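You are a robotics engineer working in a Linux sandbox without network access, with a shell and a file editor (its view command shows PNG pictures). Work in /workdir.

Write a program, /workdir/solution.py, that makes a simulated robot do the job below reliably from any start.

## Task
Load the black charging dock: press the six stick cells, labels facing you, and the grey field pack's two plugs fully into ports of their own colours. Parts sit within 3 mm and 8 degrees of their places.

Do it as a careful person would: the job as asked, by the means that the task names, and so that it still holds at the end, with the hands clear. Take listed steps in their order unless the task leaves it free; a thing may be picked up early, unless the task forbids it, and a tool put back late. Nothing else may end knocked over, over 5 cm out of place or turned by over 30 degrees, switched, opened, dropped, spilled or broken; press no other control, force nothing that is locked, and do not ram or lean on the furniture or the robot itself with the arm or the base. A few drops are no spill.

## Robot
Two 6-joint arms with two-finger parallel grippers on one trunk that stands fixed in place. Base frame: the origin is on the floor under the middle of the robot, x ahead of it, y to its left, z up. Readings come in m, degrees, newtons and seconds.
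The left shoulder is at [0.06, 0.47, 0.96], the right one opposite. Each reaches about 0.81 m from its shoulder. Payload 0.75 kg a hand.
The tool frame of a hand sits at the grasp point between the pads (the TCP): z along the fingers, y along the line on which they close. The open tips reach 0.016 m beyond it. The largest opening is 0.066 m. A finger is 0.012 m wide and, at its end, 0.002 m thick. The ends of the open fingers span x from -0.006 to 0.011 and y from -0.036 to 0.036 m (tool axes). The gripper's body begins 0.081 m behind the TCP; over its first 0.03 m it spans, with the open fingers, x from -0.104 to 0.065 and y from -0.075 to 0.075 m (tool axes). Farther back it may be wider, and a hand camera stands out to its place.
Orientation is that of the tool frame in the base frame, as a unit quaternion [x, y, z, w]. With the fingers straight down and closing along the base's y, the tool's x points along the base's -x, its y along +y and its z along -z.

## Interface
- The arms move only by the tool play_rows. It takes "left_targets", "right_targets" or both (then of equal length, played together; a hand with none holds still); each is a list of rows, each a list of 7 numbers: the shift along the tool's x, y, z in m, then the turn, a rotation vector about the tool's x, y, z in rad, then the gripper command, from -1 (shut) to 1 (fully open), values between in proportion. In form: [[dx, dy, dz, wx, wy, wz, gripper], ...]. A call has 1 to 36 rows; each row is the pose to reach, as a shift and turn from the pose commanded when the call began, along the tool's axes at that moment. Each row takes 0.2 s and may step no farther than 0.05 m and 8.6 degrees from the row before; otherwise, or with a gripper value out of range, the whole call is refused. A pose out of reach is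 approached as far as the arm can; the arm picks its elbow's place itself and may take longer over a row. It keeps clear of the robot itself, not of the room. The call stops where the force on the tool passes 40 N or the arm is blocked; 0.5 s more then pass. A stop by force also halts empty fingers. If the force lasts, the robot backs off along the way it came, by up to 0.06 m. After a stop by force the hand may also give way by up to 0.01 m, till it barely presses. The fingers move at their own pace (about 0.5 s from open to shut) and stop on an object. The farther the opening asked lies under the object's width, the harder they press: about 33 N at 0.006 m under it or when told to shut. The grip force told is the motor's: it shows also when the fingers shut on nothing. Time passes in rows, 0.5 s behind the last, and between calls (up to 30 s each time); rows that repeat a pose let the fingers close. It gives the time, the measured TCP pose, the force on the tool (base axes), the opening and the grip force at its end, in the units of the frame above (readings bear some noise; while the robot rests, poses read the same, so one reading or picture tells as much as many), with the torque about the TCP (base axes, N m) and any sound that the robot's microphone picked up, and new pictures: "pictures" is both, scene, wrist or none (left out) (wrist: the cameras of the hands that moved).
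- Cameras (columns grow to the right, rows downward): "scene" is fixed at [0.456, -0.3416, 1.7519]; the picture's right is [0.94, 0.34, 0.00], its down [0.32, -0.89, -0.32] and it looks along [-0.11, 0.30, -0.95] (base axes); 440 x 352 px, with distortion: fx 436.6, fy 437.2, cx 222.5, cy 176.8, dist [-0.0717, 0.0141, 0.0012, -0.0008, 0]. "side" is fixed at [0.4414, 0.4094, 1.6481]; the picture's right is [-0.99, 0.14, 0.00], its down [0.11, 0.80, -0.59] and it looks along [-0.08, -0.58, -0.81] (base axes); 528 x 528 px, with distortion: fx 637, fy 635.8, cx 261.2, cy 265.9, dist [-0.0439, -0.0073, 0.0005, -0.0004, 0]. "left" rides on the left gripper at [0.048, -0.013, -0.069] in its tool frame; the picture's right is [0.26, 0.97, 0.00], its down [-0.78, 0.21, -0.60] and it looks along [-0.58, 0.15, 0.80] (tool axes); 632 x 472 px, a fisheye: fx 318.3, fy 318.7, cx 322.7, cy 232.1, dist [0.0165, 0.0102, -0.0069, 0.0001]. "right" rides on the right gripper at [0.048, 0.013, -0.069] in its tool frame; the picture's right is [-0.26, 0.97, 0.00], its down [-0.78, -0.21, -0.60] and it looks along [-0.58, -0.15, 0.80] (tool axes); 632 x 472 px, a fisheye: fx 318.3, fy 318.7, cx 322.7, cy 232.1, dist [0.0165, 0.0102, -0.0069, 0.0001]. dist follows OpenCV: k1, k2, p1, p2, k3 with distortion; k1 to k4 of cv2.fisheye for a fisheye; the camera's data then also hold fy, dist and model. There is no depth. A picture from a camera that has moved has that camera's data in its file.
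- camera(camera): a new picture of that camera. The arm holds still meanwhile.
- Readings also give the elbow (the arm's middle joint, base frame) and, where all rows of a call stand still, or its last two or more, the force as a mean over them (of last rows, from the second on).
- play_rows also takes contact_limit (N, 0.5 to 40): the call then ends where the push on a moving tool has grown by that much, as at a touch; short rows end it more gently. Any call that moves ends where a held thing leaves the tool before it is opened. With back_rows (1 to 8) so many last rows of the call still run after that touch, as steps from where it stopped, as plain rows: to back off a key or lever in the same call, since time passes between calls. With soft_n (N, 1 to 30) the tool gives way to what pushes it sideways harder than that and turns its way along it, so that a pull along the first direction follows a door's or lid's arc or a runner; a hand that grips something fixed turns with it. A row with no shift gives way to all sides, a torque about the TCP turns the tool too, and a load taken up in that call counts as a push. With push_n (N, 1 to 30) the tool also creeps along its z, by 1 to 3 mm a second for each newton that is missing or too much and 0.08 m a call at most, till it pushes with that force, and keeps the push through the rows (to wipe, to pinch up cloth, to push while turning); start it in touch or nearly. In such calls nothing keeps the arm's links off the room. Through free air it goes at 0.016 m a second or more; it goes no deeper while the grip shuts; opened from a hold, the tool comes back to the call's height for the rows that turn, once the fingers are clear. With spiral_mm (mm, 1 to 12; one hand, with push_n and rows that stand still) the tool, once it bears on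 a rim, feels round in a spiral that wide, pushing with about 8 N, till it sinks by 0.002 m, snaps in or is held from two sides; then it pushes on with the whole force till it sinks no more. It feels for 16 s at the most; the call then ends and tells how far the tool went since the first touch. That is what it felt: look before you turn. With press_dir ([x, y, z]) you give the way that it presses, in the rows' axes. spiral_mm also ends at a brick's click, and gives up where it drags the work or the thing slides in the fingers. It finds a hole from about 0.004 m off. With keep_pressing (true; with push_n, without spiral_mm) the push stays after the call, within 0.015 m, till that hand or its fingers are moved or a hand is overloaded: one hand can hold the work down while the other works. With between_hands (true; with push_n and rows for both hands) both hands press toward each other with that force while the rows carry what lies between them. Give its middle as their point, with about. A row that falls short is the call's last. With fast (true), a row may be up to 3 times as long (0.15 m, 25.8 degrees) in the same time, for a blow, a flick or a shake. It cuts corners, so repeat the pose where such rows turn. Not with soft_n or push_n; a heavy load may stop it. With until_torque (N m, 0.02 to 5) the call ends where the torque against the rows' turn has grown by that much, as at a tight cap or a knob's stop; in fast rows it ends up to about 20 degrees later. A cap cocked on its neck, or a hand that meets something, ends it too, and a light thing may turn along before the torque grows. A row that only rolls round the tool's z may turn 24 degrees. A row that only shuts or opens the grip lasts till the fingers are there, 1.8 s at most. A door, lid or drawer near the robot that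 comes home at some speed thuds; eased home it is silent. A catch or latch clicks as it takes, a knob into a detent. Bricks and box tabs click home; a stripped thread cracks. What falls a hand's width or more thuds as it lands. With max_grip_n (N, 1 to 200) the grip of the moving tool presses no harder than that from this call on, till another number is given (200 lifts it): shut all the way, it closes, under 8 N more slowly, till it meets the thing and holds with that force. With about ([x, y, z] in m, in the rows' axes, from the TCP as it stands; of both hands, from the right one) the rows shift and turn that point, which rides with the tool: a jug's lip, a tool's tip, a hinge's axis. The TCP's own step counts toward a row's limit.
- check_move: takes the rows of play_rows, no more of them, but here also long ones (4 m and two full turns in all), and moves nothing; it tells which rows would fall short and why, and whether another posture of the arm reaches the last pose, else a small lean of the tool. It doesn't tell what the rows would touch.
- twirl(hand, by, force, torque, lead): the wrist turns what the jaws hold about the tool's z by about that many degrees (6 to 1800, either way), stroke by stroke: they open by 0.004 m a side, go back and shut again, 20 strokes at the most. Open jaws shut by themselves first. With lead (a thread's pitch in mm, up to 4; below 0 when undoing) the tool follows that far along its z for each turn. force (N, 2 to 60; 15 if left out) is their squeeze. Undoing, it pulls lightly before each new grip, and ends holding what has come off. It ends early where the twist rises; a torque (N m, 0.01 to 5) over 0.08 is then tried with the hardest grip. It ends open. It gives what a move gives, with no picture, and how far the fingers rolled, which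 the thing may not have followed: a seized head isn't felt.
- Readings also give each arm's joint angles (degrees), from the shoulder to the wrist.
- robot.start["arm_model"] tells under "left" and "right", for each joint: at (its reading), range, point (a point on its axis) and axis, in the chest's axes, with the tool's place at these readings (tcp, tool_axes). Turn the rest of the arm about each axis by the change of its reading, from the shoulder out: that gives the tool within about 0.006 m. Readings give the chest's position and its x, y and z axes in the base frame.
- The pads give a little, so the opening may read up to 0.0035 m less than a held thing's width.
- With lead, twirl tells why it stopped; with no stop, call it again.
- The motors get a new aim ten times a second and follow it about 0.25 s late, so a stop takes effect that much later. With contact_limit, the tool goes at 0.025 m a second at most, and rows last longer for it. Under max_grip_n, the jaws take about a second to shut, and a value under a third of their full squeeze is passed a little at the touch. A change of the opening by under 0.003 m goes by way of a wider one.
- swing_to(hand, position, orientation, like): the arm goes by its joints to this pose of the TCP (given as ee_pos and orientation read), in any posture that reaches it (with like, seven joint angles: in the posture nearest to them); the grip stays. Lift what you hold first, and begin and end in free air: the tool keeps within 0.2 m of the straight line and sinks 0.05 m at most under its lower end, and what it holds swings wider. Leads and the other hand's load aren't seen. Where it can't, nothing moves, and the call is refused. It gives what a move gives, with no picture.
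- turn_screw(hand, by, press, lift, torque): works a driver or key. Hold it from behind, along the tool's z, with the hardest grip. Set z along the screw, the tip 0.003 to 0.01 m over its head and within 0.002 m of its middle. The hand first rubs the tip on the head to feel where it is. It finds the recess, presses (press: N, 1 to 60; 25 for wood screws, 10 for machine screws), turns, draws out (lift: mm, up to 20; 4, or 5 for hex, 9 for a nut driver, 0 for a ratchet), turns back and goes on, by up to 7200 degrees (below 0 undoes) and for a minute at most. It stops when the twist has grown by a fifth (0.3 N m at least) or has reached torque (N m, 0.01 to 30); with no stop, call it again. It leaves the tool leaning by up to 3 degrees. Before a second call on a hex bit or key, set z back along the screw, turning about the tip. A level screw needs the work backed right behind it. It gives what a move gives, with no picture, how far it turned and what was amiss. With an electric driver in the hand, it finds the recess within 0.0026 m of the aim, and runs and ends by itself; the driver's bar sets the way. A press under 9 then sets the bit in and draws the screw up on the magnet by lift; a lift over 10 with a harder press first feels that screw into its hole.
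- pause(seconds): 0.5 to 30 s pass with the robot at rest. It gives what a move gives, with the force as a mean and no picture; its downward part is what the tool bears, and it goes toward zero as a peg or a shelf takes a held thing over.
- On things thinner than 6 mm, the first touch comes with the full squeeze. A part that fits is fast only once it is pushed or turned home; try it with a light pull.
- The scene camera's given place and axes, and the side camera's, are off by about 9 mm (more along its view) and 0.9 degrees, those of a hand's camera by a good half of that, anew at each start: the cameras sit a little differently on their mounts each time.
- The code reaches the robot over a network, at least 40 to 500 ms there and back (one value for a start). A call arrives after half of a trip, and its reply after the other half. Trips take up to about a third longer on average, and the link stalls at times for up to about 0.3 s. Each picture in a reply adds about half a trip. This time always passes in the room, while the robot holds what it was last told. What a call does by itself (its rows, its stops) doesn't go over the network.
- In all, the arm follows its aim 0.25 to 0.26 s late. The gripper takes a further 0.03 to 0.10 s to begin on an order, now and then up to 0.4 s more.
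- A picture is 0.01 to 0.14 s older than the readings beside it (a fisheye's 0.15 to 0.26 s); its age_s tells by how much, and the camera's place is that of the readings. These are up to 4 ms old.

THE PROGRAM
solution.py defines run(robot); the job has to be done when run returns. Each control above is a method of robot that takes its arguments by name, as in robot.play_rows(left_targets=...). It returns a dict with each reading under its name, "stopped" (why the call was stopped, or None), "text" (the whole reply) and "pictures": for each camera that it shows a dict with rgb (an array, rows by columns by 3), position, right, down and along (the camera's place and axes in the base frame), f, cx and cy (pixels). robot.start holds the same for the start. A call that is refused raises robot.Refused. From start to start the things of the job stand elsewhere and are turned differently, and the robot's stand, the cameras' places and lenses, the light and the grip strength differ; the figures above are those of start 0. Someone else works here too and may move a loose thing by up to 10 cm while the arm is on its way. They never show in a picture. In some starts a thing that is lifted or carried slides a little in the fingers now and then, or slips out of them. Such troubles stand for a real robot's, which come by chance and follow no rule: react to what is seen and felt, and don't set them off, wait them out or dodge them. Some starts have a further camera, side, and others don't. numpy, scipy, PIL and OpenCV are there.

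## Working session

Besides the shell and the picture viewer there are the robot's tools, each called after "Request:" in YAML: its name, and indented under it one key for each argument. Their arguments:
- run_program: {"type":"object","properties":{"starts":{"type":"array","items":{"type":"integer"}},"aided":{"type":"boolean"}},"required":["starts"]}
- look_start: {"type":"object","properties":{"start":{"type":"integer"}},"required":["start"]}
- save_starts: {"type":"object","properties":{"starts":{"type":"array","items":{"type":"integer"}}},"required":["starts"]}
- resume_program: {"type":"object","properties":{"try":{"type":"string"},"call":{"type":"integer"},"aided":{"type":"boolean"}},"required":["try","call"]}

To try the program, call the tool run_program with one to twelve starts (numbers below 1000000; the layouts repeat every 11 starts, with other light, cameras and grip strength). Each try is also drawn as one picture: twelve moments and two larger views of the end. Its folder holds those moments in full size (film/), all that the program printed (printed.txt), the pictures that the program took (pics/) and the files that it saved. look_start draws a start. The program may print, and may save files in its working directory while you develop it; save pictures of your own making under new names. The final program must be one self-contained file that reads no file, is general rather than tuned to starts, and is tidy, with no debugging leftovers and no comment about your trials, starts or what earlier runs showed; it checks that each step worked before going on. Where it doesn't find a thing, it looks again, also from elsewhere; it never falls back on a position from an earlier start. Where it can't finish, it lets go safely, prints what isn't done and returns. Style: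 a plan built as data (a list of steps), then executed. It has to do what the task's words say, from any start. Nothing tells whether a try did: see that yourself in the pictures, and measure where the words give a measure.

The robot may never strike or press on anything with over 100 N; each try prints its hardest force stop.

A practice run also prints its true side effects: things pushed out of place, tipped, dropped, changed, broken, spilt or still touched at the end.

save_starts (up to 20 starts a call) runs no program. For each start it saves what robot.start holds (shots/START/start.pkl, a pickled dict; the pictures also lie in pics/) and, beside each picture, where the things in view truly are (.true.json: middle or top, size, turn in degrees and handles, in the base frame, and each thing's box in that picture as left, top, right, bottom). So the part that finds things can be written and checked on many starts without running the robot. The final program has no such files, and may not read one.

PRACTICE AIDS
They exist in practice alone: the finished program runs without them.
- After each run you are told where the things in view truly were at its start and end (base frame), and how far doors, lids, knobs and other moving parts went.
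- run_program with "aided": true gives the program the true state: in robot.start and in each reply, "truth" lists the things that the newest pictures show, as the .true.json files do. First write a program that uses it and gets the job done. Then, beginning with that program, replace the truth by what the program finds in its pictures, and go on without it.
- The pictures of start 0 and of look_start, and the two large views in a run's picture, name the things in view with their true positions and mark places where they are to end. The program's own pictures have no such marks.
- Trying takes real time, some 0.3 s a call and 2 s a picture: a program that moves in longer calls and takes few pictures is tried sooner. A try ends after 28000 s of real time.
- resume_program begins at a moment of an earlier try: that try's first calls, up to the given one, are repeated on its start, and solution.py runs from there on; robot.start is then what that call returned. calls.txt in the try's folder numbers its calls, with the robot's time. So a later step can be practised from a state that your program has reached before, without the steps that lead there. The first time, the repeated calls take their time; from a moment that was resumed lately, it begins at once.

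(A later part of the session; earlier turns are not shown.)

```bash
cd /workdir && ls && wc -l src/* dev/* && cat mk.sh
```

```text
dev
mk.sh
mont.py
pics
runs
shots
solution.py
src
start0
v
   132 src/s0_geometry.py
   275 src/s1_vision.py
   110 src/s2_shapes.py
   214 src/s3_arm.py
   183 src/s4_bench.py
   135 src/s5_survey.py
   102 src/s7_planner.py
    92 src/s8_steps.py
   116 dev/ba.py
    38 dev/ba2.py
    35 dev/base0.py
    33 dev/e1.py
    40 dev/e2.py
    30 dev/e3.py
    13 dev/f1.py
    24 dev/geo.py
    55 dev/hooks.py
    24 dev/kin0.py
    21 dev/lib.py
    36 dev/m1.py
    20 dev/m2.py
    26 dev/r1.py
    13 dev/r2.py
    10 dev/show.py
    15 dev/sv.py
    20 dev/t1.py
    20 dev/t2.py
    11 dev/t3.py
    10 dev/t4.py
    27 dev/t5.py
    27 dev/t6.py
    13 dev/t7.py
    40 dev/t8.py
    16 dev/t9.py
    46 dev/x1.py
    31 dev/x2.py
  2053 total
#!/bin/sh
# mk.sh [experiment file] : development build
cd /workdir; cat src/s*.py $1 dev/hooks.py > solution.py; python3 -c "import solution"
```

```bash
cd /workdir && cat src/s0_geometry.py src/s1_vision.py
```

```text
"""Load the charging dock: six stick cells, then the field pack's two plugs.

Lengths are in millimetres.  The bench frame lies on the table under the dock's first port,
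with y along the row of ports and z up.  A part's frame lies at the end of its nose, with z
along the part, y across its width and x through its thickness; a cell's label faces -x.
"""
import copy
import functools
import heapq
import itertools
from collections import namedtuple

import cv2
import numpy as np
from scipy.spatial import cKDTree
from scipy.spatial.transform import Rotation


class Setback(Exception):
    """A step did not work out."""


# ---------------------------------------------------------------- geometry

X, Y, Z = np.eye(3)


def frame(rotation=np.eye(3), place=(0, 0, 0)):
    pose = np.eye(4)
    pose[:3, :3], pose[:3, 3] = rotation, place
    return pose


def shift(x, y, z):
    return frame(place=(x, y, z))


def twist(vector):
    """The pose made of a rotation vector and a shift."""
    return frame(cv2.Rodrigues(np.array(vector[:3], float))[0], vector[3:])


def untwist(pose):
    return np.r_[Rotation.from_matrix(pose[:3, :3]).as_rotvec(), pose[:3, 3]]


def spin(axis, degrees):
    return twist(np.r_[np.multiply(axis, np.radians(degrees)), 0, 0, 0])


def level(x, y, z, yaw):
    return twist((0, 0, yaw, x, y, z))


def tilted(heading, tilt):
    """A tool that points down, raised by tilt toward heading, with its camera on the low side."""
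    return spin(Z, heading) @ spin(Y, 180 - tilt)


def inverse(pose):
    return frame(pose[:3, :3].T, -pose[:3, 3] @ pose[:3, :3])


def carry(pose, points):
    return np.asarray(points) @ pose[:3, :3].T + pose[:3, 3]


def unit(vectors):
    return vectors / (np.linalg.norm(vectors, axis=-1, keepdims=True) + 1e-12)


def nearest_rotation(matrix):
    u, _, vt = np.linalg.svd(matrix)
    return u @ vt


def lean_of(pose):
    return np.degrees(np.arccos(np.clip(pose[2, 2], -1, 1)))


def heading_of(pose):
    return np.degrees(np.arctan2(pose[1, 0] - pose[0, 1], pose[0, 0] + pose[1, 1]))


def grid(*axes):
    return np.stack(np.meshgrid(*axes, indexing='ij'), -1).reshape(-1, len(axes))


def span(low, high, step):
    return np.linspace(low, high, max(2, int(np.ceil((high - low) / step)) + 1))


class Box(namedtuple('Box', 'pose low high')):
    def moved(self, pose):
        return Box(pose @ self.pose, self.low, self.high)

    def grown(self, margin):
        return Box(self.pose, np.subtract(self.low, margin), np.add(self.high, margin))

    def distance(self, points):
        local = carry(inverse(self.pose), points)
        out = np.maximum(self.low - local, local - self.high)
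        return np.linalg.norm(np.maximum(out, 0), axis=1) + np.minimum(out.max(1), 0)

    def entry(self, eye, points):
        """What share of the way from the eye to each point lies before the box; inf for a miss."""
        start, ends = carry(inverse(self.pose), eye), carry(inverse(self.pose), points)
        rays = ends - start + 1e-9
        a, b = (self.low - start) / rays, (self.high - start) / rays
        enter, leave = np.minimum(a, b).max(1), np.maximum(a, b).min(1)
        return np.where((enter < leave) & (leave > 0), enter, np.inf)

    def skin(self, step):
        points = grid(*[span(a, b, step) for a, b in zip(self.low, self.high)])
        outer = (np.isclose(points, self.low) | np.isclose(points, self.high)).any(1)
        return carry(self.pose, points[outer])


def block(low, high):
    return Box(np.eye(4), np.array(low, float), np.array(high, float))


def gaps(points, boxes, far=40.0):
    """The least distance from the points to each box, up to far."""
    found = []
    for box in boxes:
        middle = carry(box.pose, np.add(box.low, box.high) / 2)
        reach = np.abs(box.pose[:3, :3]) @ np.subtract(box.high, box.low) / 2 + far
        near = points[np.abs(points[:, 2] - middle[2]) < reach[2]]
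        near = near[(np.abs(near[:, :2] - middle[:2]) < reach[:2]).all(1)]
        found.append(box.distance(near).min(initial=far))
    return np.array(found)


# ---------------------------------------------------------------- pictures and edge fitting

# An edge sample holds its point, tangent, outward direction, tone (the weights of red, green,
# blue and their maximum that are higher inside; all zero for any change of colour), two
# normals that must both face the camera, and the least cosine for the first of them.
POINT, TANGENT, OUTWARD, TONE = slice(0, 3), slice(3, 6), slice(6, 9), slice(9, 13)
FIRST, SECOND, SLANT = slice(13, 16), slice(16, 19), 19

ANY = np.zeros(4)
LIGHT = np.array([0.33, 0.34, 0.33, 0])
VIVID = np.array([0, 0, 0, 1.0])
WOOD = np.array([1.5, 0.8, -2.6, 0])
YELLOW = np.array([0.6, 0.6, -1.2, 0])
HUE = {'red': np.array([1.2, -1.2, 0, 0]), 'blue': np.array([-1.2, 0, 1.2, 0])}


def edge(a, b, outward, tone, step, trim, first, second, slant):
    a, b = np.array(a, float), np.array(b, float)
    length = np.linalg.norm(b - a)
    if length < 2 * trim:
        return np.zeros((0, 20))
    along = span(trim, length - trim, step)
    rest = np.r_[unit(b - a), outward, tone, first, second, slant]
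    return np.c_[a + np.outer(along, unit(b - a)), np.tile(rest, (len(along), 1))]


def marking(corners, normal, tone, step, trim):
    """The edges of a flat patch, its corners counter-clockwise about its normal."""
    corners = np.array(corners, float)
    return np.vstack([edge(a, b, unit(np.cross(b - a, normal)), tone, step, trim, normal, normal, 0.15)
                      for a, b in zip(corners, np.roll(corners, -1, 0))])


def ridge(a, b, one, other, tone, step, trim):
    """The edge between two faces, wherever it shows as an outline."""
    return np.vstack([edge(a, b, unit(one + other), tone, step, trim, near, -far, 0.0)
                      for near, far in ((one, other), (other, one))])


def outline(thickness, width, z=0.0, bevel=0.0, key=None):
    """A level rectangle with bevelled corners; key is the bevel at its -y end."""
    x, y, key = thickness / 2, width / 2, bevel if key is None else key
    corners = [(x, y - bevel), (x - bevel, y), (bevel - x, y), (-x, y - bevel),
               (-x, key - y), (key - x, -y), (x - key, -y), (x, key - y)]
    return np.array([(*c, z) for c, d in zip(corners, corners[1:] + corners[:1]) if c != d])


def prism(base, height, tone, step, trim, parts=('sides', 'top', 'bottom')):
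    """The outline edges of an upright prism."""
    ends = np.roll(base, -1, 0)
    normals = unit(np.cross(ends - base, Z))
    found = []
    for a, b, normal, before in zip(base, ends, normals, np.roll(normals, 1, 0)):
        if 'sides' in parts:
            found.append(ridge(a, a + height * Z, normal, before, tone, step, trim))
        if 'top' in parts:
            found.append(ridge(a + height * Z, b + height * Z, normal, Z, tone, step, trim))
        if 'bottom' in parts:
            found.append(ridge(a, b, normal, -Z, tone, step, trim))
    return np.vstack(found)


def moved_edges(pose, edges):
    edges = edges.copy()
    edges[:, POINT] = carry(pose, edges[:, POINT])
    for part in (TANGENT, OUTWARD, FIRST, SECOND):
        edges[:, part] = edges[:, part] @ pose[:3, :3].T
    return edges


def sample(image, pixels):
    flat = np.asarray(pixels, np.float32).reshape(-1, 2)
    padded = np.zeros((-(-max(len(flat), 1) // 1024) * 1024, 2), np.float32)
    padded[:len(flat)] = flat
    values = cv2.remap(image, padded.reshape(-1, 1024, 2), None, cv2.INTER_LINEAR,
                       borderMode=cv2.BORDER_REPLICATE)
    return values.reshape(len(padded), -1)[:len(flat)].reshape(*np.shape(pixels)[:-1], *image.shape[2:])


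def contrast(inside, outside, tones):
    """How strongly pairs of colours differ in the way that the tones expect."""
    step = inside - outside
    signed = (step * tones).sum(-1)
    return np.where(tones.any(-1), signed, np.linalg.norm(step[..., :3], axis=-1) * 0.6)


class View:
    """A picture with its lens, the camera's pose and a mask of what the hand hides."""

    def __init__(self, picture):
        rgb = picture['rgb'].astype(np.float32)
        self.image = np.dstack([rgb, rgb.max(2)])
        self.lens = {key: value for key, value in picture.items() if key != 'rgb'}
        axes = np.array([picture['right'], picture['down'], picture['along']], float).T
        self.pose = frame(nearest_rotation(axes), np.array(picture['position']) * 1000)
        self.rim = np.ones(rgb.shape[:2], np.uint8)
        self.rim[4:-4, 4:-4] = 0
        if picture.get('model') == 'fisheye':
            rows, columns = np.indices(self.rim.shape)
            self.rim[np.hypot(columns - picture['cx'], rows - picture['cy']) > 1.09 * picture['f']] = 1
        self.mask = self.rim.copy()

    def copy(self):
        return copy.copy(self)

    def pixels(self, points):
        """Where points given in the camera's frame show."""
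        lens = self.lens
        k = lens.get('dist', np.zeros(5))
        x, y, z = np.moveaxis(points, -1, 0)
        if lens.get('model') == 'fisheye':
            radius = np.hypot(x, y) + 1e-9
            angle = np.minimum(np.arctan2(radius, z), 1.5)
            s = angle ** 2
            gain = angle * (1 + s * (k[0] + s * (k[1] + s * (k[2] + s * k[3])))) / radius
            u, v = x * gain, y * gain
        else:
            x, y = np.clip(np.array([x, y]) / np.maximum(z, 1), -1.2, 1.2)
            s = x * x + y * y
            gain = 1 + s * (k[0] + s * (k[1] + s * k[4]))
            u = x * gain + 2 * k[2] * x * y + k[3] * (s + 2 * x * x)
            v = y * gain + k[2] * (s + 2 * y * y) + 2 * k[3] * x * y
        return np.stack([lens['f'] * u + lens['cx'], lens.get('fy', lens['f']) * v + lens['cy']], -1)

    def project(self, points):
        return self.pixels(carry(inverse(self.pose), points))

    def shows(self, pixels):
        return sample(self.mask, pixels) == 0

    def cover(self, points):
        """Mask the hull of points given in the camera's frame."""
        hull = cv2.convexHull(np.round(self.pixels(points)).astype(np.int32))
        cv2.fillConvexPoly(self.mask, hull, 1)
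        cv2.polylines(self.mask, [hull], True, 1, 5)

    def visible(self, edges, pose):
        """The edges that show with their frame at pose in the camera's, their pixels and normals."""
        seen = moved_edges(pose, edges)
        points = seen[:, POINT]
        pixels, back = self.pixels(points), unit(-points)
        tangents = self.pixels(points + 0.1 * seen[:, TANGENT]) - pixels
        normals = unit(tangents[:, ::-1] * (1, -1))
        outward = self.pixels(points + 0.1 * seen[:, OUTWARD]) - pixels
        normals *= np.sign((normals * outward).sum(1))[:, None]
        keep = (((back * seen[:, FIRST]).sum(1) > seen[:, SLANT]) & ((back * seen[:, SECOND]).sum(1) > 0)
                & self.shows(pixels))
        return edges[keep], pixels[keep], normals[keep]

    def match(self, edges, pose, radius):
        """Seek each visible edge across itself: points, pixels found, normals, and the number sought."""
        edges, pixels, normals = self.visible(edges, pose)
        offsets = np.arange(-radius - 1, radius + 1.01, 0.5)
        lines = pixels[:, None] + offsets[:, None] * normals[:, None]
        sideways = (normals[:, ::-1] * (1, -1))[:, None]
        profiles = sum(sample(self.image, lines + k * sideways) for k in (-1, 0, 1)) / 3
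        slopes = contrast(profiles[:, :-2], profiles[:, 2:], edges[:, None, TONE])
        slopes /= profiles[..., 3].max(1, keepdims=True) + 15
        peaks = (slopes[:, 1:-1] >= slopes[:, :-2]) & (slopes[:, 1:-1] >= slopes[:, 2:])
        worth = np.minimum(slopes[:, 1:-1], 0.25) * peaks * np.exp(-0.5 * (offsets[2:-2] / (radius + 0.5)) ** 2)
        rows, best = np.arange(len(edges)), worth.argmax(1) + 1
        a, b, c = (slopes[rows, best + k] for k in (-1, 0, 1))
        good = peaks[rows, best - 1] & (b > 0.045)
        found = offsets[best + 1] + 0.25 * (a - c) / np.minimum(a - 2 * b + c, -1e-6)
        return edges[good, POINT], (pixels + found[:, None] * normals)[good], normals[good], len(edges)


# A target ties edges to a view; place(x) is the pose of their frame in the camera's for the state x.
Target = namedtuple('Target', 'view edges place')
Fit = namedtuple('Fit', 'state spread hits sought')


def slopes_of(function, x, spread):
    """The derivative of a function along the columns of spread."""
    here = function(x)
    return here, np.stack([(function(x + 0.01 * column) - here) * 100 for column in spread.T], -1)


def search(targets, x, spread, scale, count=1, budget=6000):
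    """The states near x, within about three spreads, at which the edges agree best with the views."""
    seen = []
    for view, edges, place in targets:
        edges, _, normals = view.visible(edges, place(x))
        thin = slice(None, None, 1 + len(edges) // 150)
        seen.append((view, edges[thin], normals[thin], place))
    if not sum(len(edges) for _, edges, _, _ in seen):
        return [x]
    pixels, slopes = slopes_of(lambda y: np.vstack([view.pixels(carry(place(y), edges[:, POINT]))
                                                    for view, edges, _, place in seen]), x, spread)
    _, sizes, ways = np.linalg.svd(slopes.reshape(-1, spread.shape[1]) / np.sqrt(len(pixels)), full_matrices=False)
    step = 0.8 * scale
    while np.prod(2 * (3 * sizes // step) + 1) > budget:
        step *= 1.1
    trials = grid(*[np.arange(-n, n + 1) * step / (size + 1e-9)
                    for size, n in zip(sizes[:6], 3 * sizes // step)]) @ ways[:6]
    scores, first = -0.1 * (trials ** 2).sum(1), 0
    for view, edges, normals, _ in seen:
        image = cv2.GaussianBlur(view.image, (0, 0), 0.5 * max(scale, step))
        spots = pixels[first:first + len(edges)] + np.moveaxis(slopes[first:first + len(edges)] @ trials.T, -1, 0)
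        inside, outside = (sample(image, spots + k * max(scale, step) * normals) for k in (-0.8, 0.8))
        brightness = np.maximum(inside[..., 3], outside[..., 3]) + 15
        scores += np.clip(contrast(inside, outside, edges[:, TONE]) / brightness, -0.3, 0.5).sum(1)
        first += len(edges)
    chosen = []
    for _ in range(min(count, len(trials))):
        chosen.append(trials[scores.argmax()])
        scores[np.linalg.norm((trials - chosen[-1]) @ ways.T * sizes, axis=1) < 2.1 * step] = -np.inf
    return [x + spread @ trial for trial in chosen]


def fit(targets, mean, spread, start, radii=(5, 3, 2, 2)):
    """Fit a state to the edges, given its prior mean and the root of its covariance."""
    own = np.linalg.lstsq(spread, start - mean, rcond=None)[0]
    identity = np.eye(len(own))
    for radius in radii:
        matches = [view.match(edges, place(mean + spread @ own), radius) for view, edges, place in targets]

        def misses(x):
            return np.concatenate([((view.pixels(carry(place(x), points)) - found) * normals).sum(1)
                                   for (view, _, place), (points, found, normals, _) in zip(targets, matches)])

        miss, slopes = slopes_of(misses, mean + spread @ own, spread)
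        for _ in range(5):
            weights = 0.3 / ((0.22 * radius) ** 2 + miss ** 2)
            normal = slopes.T @ (slopes * weights[:, None]) + identity
            change = -np.linalg.solve(normal, slopes.T @ (weights * miss) + own)
            own, miss = own + change, miss + slopes @ change
    close = np.split(np.abs(misses(mean + spread @ own)) < 0.9, np.cumsum([len(m[0]) for m in matches])[:-1])
    return Fit(mean + spread @ own, spread @ np.linalg.cholesky(np.linalg.inv(normal)),
               np.array([c.sum() for c in close]), np.array([m[3] for m in matches]))


def track(targets, mean, spread, start=None, scale=2.5, count=3, roam=None):
    """Search, then fit from the best few places and keep the fit that most edges agree with."""
    start = mean if start is None else start
    starts = [start] + search(targets, start, spread if roam is None else roam, scale, count)
    return max((fit(targets, mean, spread, x) for x in starts), key=lambda result: result.hits.sum())


def tints(image):
    """How red, blue, yellow, woody and bright each pixel is, from 0 to 1."""
    red, green, blue, top = np.moveaxis(image, -1, 0)
    total = top + 12
    return {'red': np.clip(((red - np.maximum(green, blue)) / total - 0.2) / 0.2, 0, 1),
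            'blue': np.clip(((blue - 0.7 * red - 0.3 * green) / total - 0.22) / 0.2, 0, 1),
            'yellow': np.clip(((np.minimum(red, 1.2 * green) - blue) / total - 0.42) / 0.15, 0, 1),
            'wood': np.clip(((np.minimum(red, 1.25 * green) - blue) / total - 0.15) / 0.12, 0, 1),
            'bright': np.clip(top / np.percentile(top, 80) * 2.5 - 0.9, 0, 1)}


def find(view, probes, centre, reach, lifts, step=2.5):
    """Where a level pattern of (point, tint, weight) probes fits a view best: score, x, y, z, yaw."""
    maps = tints(view.image)
    maps['coloured'] = np.maximum(maps['red'], maps['blue'])
    border = int(max(np.hypot(*point[:2]) for point, _, _ in probes) / step) + 2
    xs, ys = (c + step * np.arange(-int(r / step) - border, int(r / step) + border + 1)
              for c, r in zip(centre, reach))
    size = len(xs) - 2 * border, len(ys) - 2 * border
    best = (-np.inf,)
    for lift in lifts:
        layers = {}
        for z, tint in {(point[2], tint) for point, tint, _ in probes}:
            pixels = view.project(grid(xs, ys, [centre[2] + lift + z])).reshape(len(xs), len(ys), 2)
            layers[z, tint] = np.where(view.shows(pixels), sample(maps[tint], pixels), np.float32(0.3))
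        for yaw in np.radians(np.arange(-30, 31, 2)):
            score = np.zeros(size, np.float32)
            spots = carry(level(0, 0, 0, yaw), [point for point, _, _ in probes])
            for (i, j, _), (point, tint, weight) in zip(border + np.round(spots / step).astype(int), probes):
                score += weight * layers[point[2], tint][i:i + size[0], j:j + size[1]]
            score = cv2.GaussianBlur(score, (0, 0), 0.8)
            i, j = np.unravel_index(score.argmax(), size)
            best = max(best, (score[i, j], xs[i + border], ys[j + border], centre[2] + lift, yaw))
    return best[0] / sum(weight for _, _, weight in probes if weight > 0), np.array(best[1:])
```

```bash
cd /workdir && cat src/s2_shapes.py src/s3_arm.py
```

```text
# ---------------------------------------------------------------- shapes of the things

DECK = 23.3                     # height of the dock's and of the rack's top
PORT_PITCH, SLOT_PITCH = 24.0, 32.0
POWER_Y, BALANCE_Y = 150.0, 180.0
SOCKET_HEIGHT = 8.0
SLOT_FLOOR = 4.0
DOCK = block((-31.8, -15.3, 0), (19.2, 194.6, DECK))
SOCKET = block((-4.2, POWER_Y - 8, DECK), (4.2, POWER_Y + 8, DECK + SOCKET_HEIGHT))
RACK = block((-16, -18, 0), (16, 245.5, DECK))
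CELL = block((-3.3, -5.8, 0), (3.3, 5.8, 68))
G = dict(ct=6.8, cw=11.4, bev=1.3, top=68., tip=7., collar=14.5, tw=7., tt=4., lw=9.05, l0=29.6, l1=61.5, kt=6.5, kw=11.5,
         sy=149.8, sw=15.8, st=8.3, sh=8.1, sk=2.55, sx=0.)


def footprint(box):
    (x0, y0, _), (x1, y1, _) = box.low, box.high
    return np.array([(x1, y0, 0), (x1, y1, 0), (x0, y1, 0), (x0, y0, 0)])


def dock_edges():
    found = [prism(footprint(DOCK), DECK, -LIGHT, 9, 7, ('top', 'bottom')),
             prism(outline(G['st'], G['sw'], DECK, 0, G['sk']) + (G['sx'], G['sy'], 0), G['sh'], YELLOW, 4, 1.2)]
    ports = [(i * PORT_PITCH, (16.4, 19.3), (4.7, 7.9)) for i in range(6)] + [(BALANCE_Y, (16.6, 19.8), (4.6, 10.7))]
    for y, pad, hole in ports:
        found += [marking(outline(*pad, DECK) + y * Y, Z, VIVID, 4, 3.3),
                  marking(outline(*hole, DECK) + y * Y, Z, -VIVID, 4, 1.7)]
    return np.vstack(found)


def rack_edges():
    return np.vstack([prism(footprint(RACK), DECK, WOOD, 9, 4, ('top', 'bottom')),
                      marking(outline(6.9, 14.1, DECK) + 196 * Y, Z, -LIGHT, 4, 1.7),
                      marking(outline(4.5, 10.5, DECK) + 230 * Y, Z, -LIGHT, 4, 1.7)])


def cell_edges(colour):
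    face, w = -G['ct'] / 2, G['lw'] / 2
    label = [(face, w, G['l0']), (face, -w, G['l0']), (face, -w, G['l1']), (face, w, G['l1'])]
    rim = outline(G['kt'], G['kw'], G['collar'])
    seam = [edge(a, b, -Z, HUE[colour], 1.5, 1.5, *[unit(np.cross(b - a, Z))] * 2, 0.2)
            for a, b in zip(rim, np.roll(rim, -1, 0))]
    return np.vstack([marking(label, -X, np.array([0, 1.0, 0, 0]), 2, 1.2), *seam,
                      prism(outline(G['ct'], G['cw'], G['collar'], G['bev']), G['top'] - G['collar'], ANY, 3, 1.5, ('sides', 'top')),
                      prism(outline(G['kt'], G['kw'], G['tip']), G['collar'] - G['tip'], -LIGHT, 1.5, 1.2, ('sides', 'bottom')),
                      prism(outline(G['tt'], G['tw']), G['tip'] - 2, ANY, 1.5, 1.0, ('sides', 'bottom'))])


# A shape has its edges, its box, and the grasps that suit it as (height of the pinch, tilts).
Shape = namedtuple('Shape', 'edges box pinches')
SHAPES = {colour: Shape(cell_edges(colour), CELL, [(50, range(30, 61, 5))]) for colour in HUE}

# A site takes parts of the named kinds at the listed turns.  A part's nose is over its rim at
# the height clear above the seat, and can only pass the height catch if it is in the hole.
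Site = namedtuple('Site', 'name on_rack place takes turns clear catch')


def dock_probes():
    ports = [i * PORT_PITCH for i in range(6)]
    return ([((x, y, DECK), 'coloured', 1.0) for x in (-5.5, 5.5) for y in ports]
            + [((x, y, DECK), 'bright', -0.4) for x in (-29, 15) for y in range(0, 181, 30)]
            + [((0, y, DECK), 'coloured', -1.0) for y in (-24, 138, BALANCE_Y)]
            + [((x, BALANCE_Y, DECK), 'bright', 1.0) for x in (-5.5, 5.5)]
            + [((0, POWER_Y, DECK + 8), 'yellow', 1.0)])


def rack_probes():
    return ([((0, i * SLOT_PITCH, z), 'coloured', 1.0) for i in range(6) for z in (27, 69)]
            + [((0, i * SLOT_PITCH, 69), 'coloured', -1.0) for i in (-1, 6)]
            + [((x, y, DECK), 'wood', 0.25) for x in (-12, 12) for y in range(-12, 241, 36)]
            + [((x, y, DECK), 'coloured', -0.2) for x in (-12, 12) for y in (208, 240)])


# The hand, in the tool's frame.  A finger is given by sections: z, least and greatest x, and
# the distances of its inner and outer side from the grip's face.
FINGER = np.array([(16, -1.2, 8.3, 0, 3), (-20, -13.7, 15.8, 3, 17.5), (-40, -20.6, 22, 5, 35), (-81, -30, 30, 5, 40)])
PALM = [block((-104, -75, -111), (65, 75, -81)), block((30, -30, -90), (65, 30, -52)), block((-70, -50, -240), (45, 50, -111))]
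PAD = np.array([3.0, 0, 7.0])    # where a part is pinched
PALM_POINTS = np.vstack([box.skin(step) for box, step in zip(PALM, (6.5, 6.5, 20))])


def finger_points(width, side, step):
    depths = span(FINGER[-1, 0], FINGER[0, 0], step)
    sections = np.array([np.interp(depths, FINGER[::-1, 0], FINGER[::-1, k]) for k in range(1, 5)]).T
    return np.vstack([block((x0, width / 2 + y0, z), (x1, width / 2 + y1, z)).skin(step if z > -30 else 2 * step)
                      for z, (x0, x1, y0, y1) in zip(depths, sections)]) * (1, side, 1)


@functools.lru_cache(maxsize=None)
def hand_points(width):
    return np.vstack([PALM_POINTS] + [finger_points(width, side, 2.5) for side in (-1, 1)])


def finger_edges(width):
    found = []
    for side in (-1, 1):
        for a, b, outward in (((8.3, 0, 16), (-1.2, 0, 16), Z), ((-1.2, 0, 16), (-20.6, 5.1, -40), -X),
                              ((8.3, 3, 16), (15.8, 17.5, -20), X + 0.3 * Y)):
            a, b = (np.add((a, b), width / 2 * Y)) * (1, side, 1)
            found.append(edge(a, b, outward * (1, side, 1), -LIGHT, 2.5, 2, -Z, -Z, 0.0))
    return np.vstack(found)


def hand_camera(name):
    """The pose of a hand's camera in its tool's frame, as built."""
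    s = 1 if name == 'left' else -1
    axes = [(0.256 * s, 0.9667, 0), (-0.776, 0.2056 * s, -0.5964), (-0.5765, 0.1527 * s, 0.8027)]
    return frame(nearest_rotation(np.array(axes).T), (47.65, -12.6 * s, -69.5))


# ---------------------------------------------------------------- the arms

class Linkage:
    """One arm's joints: waist, shoulder, elbow, forearm roll, wrist bend and wrist roll."""

    LOW = np.radians([-170, -100, 17, -170, 10, -170])
    HIGH = np.radians([170, 67, 170, 170, 122, 170])

    def __init__(self, model, chest):
        points = (np.array(model['point'] + [model['tcp']]) + chest) * 1000
        self.shoulder, elbow, wrist, tcp = points[[1, 3, 5, 7]]
        self.upper, self.fore, self.hand = np.linalg.norm([elbow - self.shoulder, wrist - elbow, tcp - wrist], axis=1)
        ahead = unit((wrist - self.shoulder) * (1, 1, 0))
        rise = elbow - self.shoulder
        self.crook = np.arctan2(rise @ ahead, rise[2]) - np.radians(model['at'][1])

    def pose(self, q):
        waist, shoulder, elbow, roll, bend, turn = q
        pitches = np.array([shoulder + self.crook, shoulder + elbow])
        out, up = np.array([np.sin(pitches), np.cos(pitches)]) @ (self.upper, self.fore)
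        pose = level(*self.shoulder, waist) @ twist((0, shoulder + elbow, 0, out, 0, up))
        return pose @ level(0, 0, 0, roll) @ twist((0, bend, 0, 0, 0, 0)) @ level(0, 0, self.hand, turn)

    def joints(self, pose):
        """The joint angles for a tool pose; out of reach, the elbow comes out straight."""
        x, y, up = carry(pose, (0, 0, -self.hand)) - self.shoulder
        out, waist = np.hypot(x, y), np.arctan2(y, x)
        fold = np.arccos(np.clip((out ** 2 + up ** 2 - self.upper ** 2 - self.fore ** 2)
                                 / (2 * self.upper * self.fore), -1, 1))
        pitch = np.arctan2(out, up) - np.arctan2(self.fore * np.sin(fold), self.upper + self.fore * np.cos(fold))
        r = (level(0, 0, 0, waist) @ twist((0, pitch + fold, 0, 0, 0, 0)))[:3, :3].T @ pose[:3, :3]
        return np.array([waist, pitch - self.crook, fold + self.crook, np.arctan2(r[1, 2], r[0, 2]),
                         np.arccos(np.clip(r[2, 2], -1, 1)), np.arctan2(r[2, 1], -r[2, 0])])

    def slack(self, q):
        """Degrees to the nearest joint limit."""
        return np.degrees(np.minimum(q - self.LOW, self.HIGH - q).min())


class Calibration:
    """A Kalman filter for where the bench, the rack, the tools and their cameras truly are."""

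    BENCH, RACK = slice(0, 4), slice(4, 8)
    OFFSETS = {'left': slice(8, 14), 'right': slice(26, 32)}
    PLAY = {'left': slice(14, 20), 'right': slice(32, 38)}
    MOUNT = {'left': slice(20, 26), 'right': slice(38, 44)}
    PLAY_SIZE = np.radians([0.1, 0.15, 0.15, 0.3, 0.3, 0.3])

    def __init__(self):
        arm = np.r_[np.radians([1.3, 1.3, 1.3, 2.3, 2.3, 2.3]), self.PLAY_SIZE, np.radians([0.6] * 3), [4.5] * 3]
        self.state = np.zeros(44)
        self.covariance = np.diag(np.r_[14, 14, 16, 0.04, 4, 4, 0.3, 0.03, arm, arm] ** 2)

    def loosen(self, name, travel):
        """Forget the joints' play as an arm travels."""
        keep, part = np.ones(44), self.PLAY[name]
        keep[part] = 0.8 * np.exp(-travel / 0.5)
        self.state *= keep
        self.covariance *= np.outer(keep, keep)
        self.covariance[part, part] += np.diag((1 - keep[part] ** 2) * self.PLAY_SIZE ** 2)

    def expect(self, measure):
        """The mean of a function of the state and the root of its covariance."""
        mean, slopes = slopes_of(measure, self.state, np.linalg.cholesky(self.covariance))
        return mean, np.linalg.cholesky(slopes @ slopes.T)

    def absorb(self, measure, result):
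        """Take over a fit whose prior came from expect."""
        root = np.linalg.cholesky(self.covariance)
        for _ in range(3):
            mean, slopes = slopes_of(measure, self.state, root)
            back = np.linalg.pinv(slopes)
            self.state = self.state + root @ back @ (result.state - mean)
        kept = root @ np.c_[np.eye(44) - back @ slopes, back @ result.spread]
        self.covariance = kept @ kept.T


class Hand:
    """An arm with its gripper and camera; poses are true ones, in the bench frame."""

    # Reading minus command of a joint at rest is SAG, less DRAG times the way it last moved.
    SAG = np.radians([0.0, 1.3, 0.4, 0.25, 0.05, 0.0])
    DRAG = np.radians([0.12, 1.15, 0.2, 0.0, 0.05, 0.15])
    WIDEST = 66.0

    def __init__(self, robot, name, calibration):
        self.robot, self.name, self.calibration = robot, name, calibration
        self.linkage = Linkage(robot.start['arm_model'][name], np.array(robot.start['chest position']))
        self.built_camera = hand_camera(name)
        self.read(robot.start)
        self.aim, self.way, self.looked = self.q.copy(), np.zeros(6), self.q.copy()
        self.opening, self.part, self.in_step = self.WIDEST, None, False

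    def read(self, reply):
        turn = Rotation.from_quat(reply[self.name + '_orientation']).as_matrix()
        self.q = self.linkage.joints(frame(turn, np.array(reply[self.name + '_ee_pos']) * 1000))
        self.width = reply[self.name + '_width'] * 1000
        self.reply = reply
        self.heard = 'snap' in reply['text'] or 'click' in reply['text']

    def errors(self, state):
        return state[Calibration.OFFSETS[self.name]] + state[Calibration.PLAY[self.name]]

    def tool(self, q=None, state=None):
        state = self.calibration.state if state is None else state
        q = self.q if q is None else q
        return inverse(level(*state[Calibration.BENCH])) @ self.linkage.pose(q + self.errors(state))

    def mount(self, state=None):
        state = self.calibration.state if state is None else state
        return self.built_camera @ twist(state[Calibration.MOUNT[self.name]])

    def joints(self, pose):
        state = self.calibration.state
        return self.linkage.joints(level(*state[Calibration.BENCH]) @ pose) - self.errors(state)

    def slack(self, pose):
        """How far a pose is inside the arm's range, in degrees; negative if it is outside."""
        return self.linkage.slack(self.joints(pose))

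    def raised(self, q, height):
        """These joint angles with the shoulder drawn back until the tool is that high."""
        q = q.copy()
        while self.tool(q)[2, 3] < height and q[1] > -1:
            q[1] -= 0.01
        return q

    def picture(self):
        view = View(self.robot.camera(camera=self.name)['pictures'][self.name])
        view.pose, view.q = self.tool() @ self.mount(), self.q
        return view

    def cover_fingers(self, view):
        for side in (-1, 1):
            view.cover(carry(inverse(self.mount()), finger_points(self.width, side, 12)))

    def swing(self, q):
        """Go by the joints, in free air; afterwards the commanded pose is known exactly."""
        pose = self.linkage.pose(q)
        self.read(self.robot.swing_to(hand=self.name, position=(pose[:3, 3] / 1000).tolist(),
                                      orientation=Rotation.from_matrix(pose[:3, :3]).as_quat().tolist()))
        self.aim, self.in_step = q.copy(), not self.reply['stopped']

    def play(self, aims, pace=28.0, **options):
        """Command these joint angles in turn, at pace mm a row; False if the robot stopped."""
        path = [self.aim]
        for aim in aims:
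            change = np.abs(aim - path[-1])
            travel = np.linalg.norm((self.linkage.pose(aim) - self.linkage.pose(path[-1]))[:3, 3])
            count = int(max(travel / pace, np.degrees(change.sum()) / 8, change[:3].sum() * 800 / 48)) + 1
            path += list(np.linspace(path[-1], aim, count + 1)[1:])
        grip = float(np.clip(2 * self.opening / self.WIDEST - 1, -1, 1))
        for first in range(1, len(path), 36):
            back = inverse(self.linkage.pose(self.aim))
            steps = [untwist(back @ self.linkage.pose(q)) for q in path[first:first + 36]]
            rows = [[*(step[3:] / 1000).tolist(), *step[:3].tolist(), grip] for step in steps]
            self.read(self.robot.play_rows(**{self.name + '_targets': rows}, **options))
            self.aim = path[first + len(rows) - 1]
            if self.reply['stopped']:
                self.aim, self.in_step = self.q - self.SAG, False
                return False
        return True

    def go(self, goals, pace=28.0, **options):
        """Move through joint angles, taking up each joint's friction before it has to move."""
        aims, q = [], self.q
        for goal in goals:
            way = np.where(np.abs(goal - q) > np.radians(0.15), np.sign(goal - q), self.way)
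            lag = self.SAG - way * self.DRAG
            if way[1] != self.way[1]:
                aims += [q - lag] * 2
            aims.append(goal - lag)
            q, self.way = goal, way
        return self.play(aims + aims[-1:], pace, **options)

    def glide(self, poses, pace=10.0, **options):
        """Move the tool along straight lines through these poses."""
        goals, start = [], self.tool()
        for pose in poses:
            change = untwist(inverse(start) @ pose)
            count = int(np.linalg.norm(change[3:]) / 15) + 1
            goals += [self.joints(start @ twist(change * k / count)) for k in range(1, count + 1)]
            start = pose
        return self.go(goals, pace, **options)

    def steer(self, point, target, rounds=4):
        """Bend the wrist until a point of the tool will pass through target as the shoulder moves.

        The wrist trembles, so its lag is averaged.  Returns the shoulder's turn left to go.
        """
        lags, free = [], [1, 3, 4]
        for _ in range(rounds):
            lags.append(self.q - self.aim)
            change = np.zeros(6)
            for _ in range(2):
                here, slopes = slopes_of(lambda q: carry(self.tool(q), point),
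                                         self.aim + np.mean(lags, 0) + change, 0.01 * np.eye(6)[:, free])
                change[free] += 0.01 * np.linalg.solve(slopes.T @ slopes + 0.01 * np.eye(3), slopes.T @ (target - here))
            self.play([self.aim + np.clip(change, -0.03, 0.03) * (0, 0, 0, 1, 1, 0)])
        return change[1]

    def grip(self, opening, **options):
        self.opening = opening
        self.play([self.aim] * 4, **options)

    def load(self):
        """The pose of the held part."""
        return self.tool() @ self.mount() @ self.part.grasp

    def carrying_to(self, pose):
        """The tool pose that brings the held part to a pose."""
        return pose @ inverse(self.mount() @ self.part.grasp)
```

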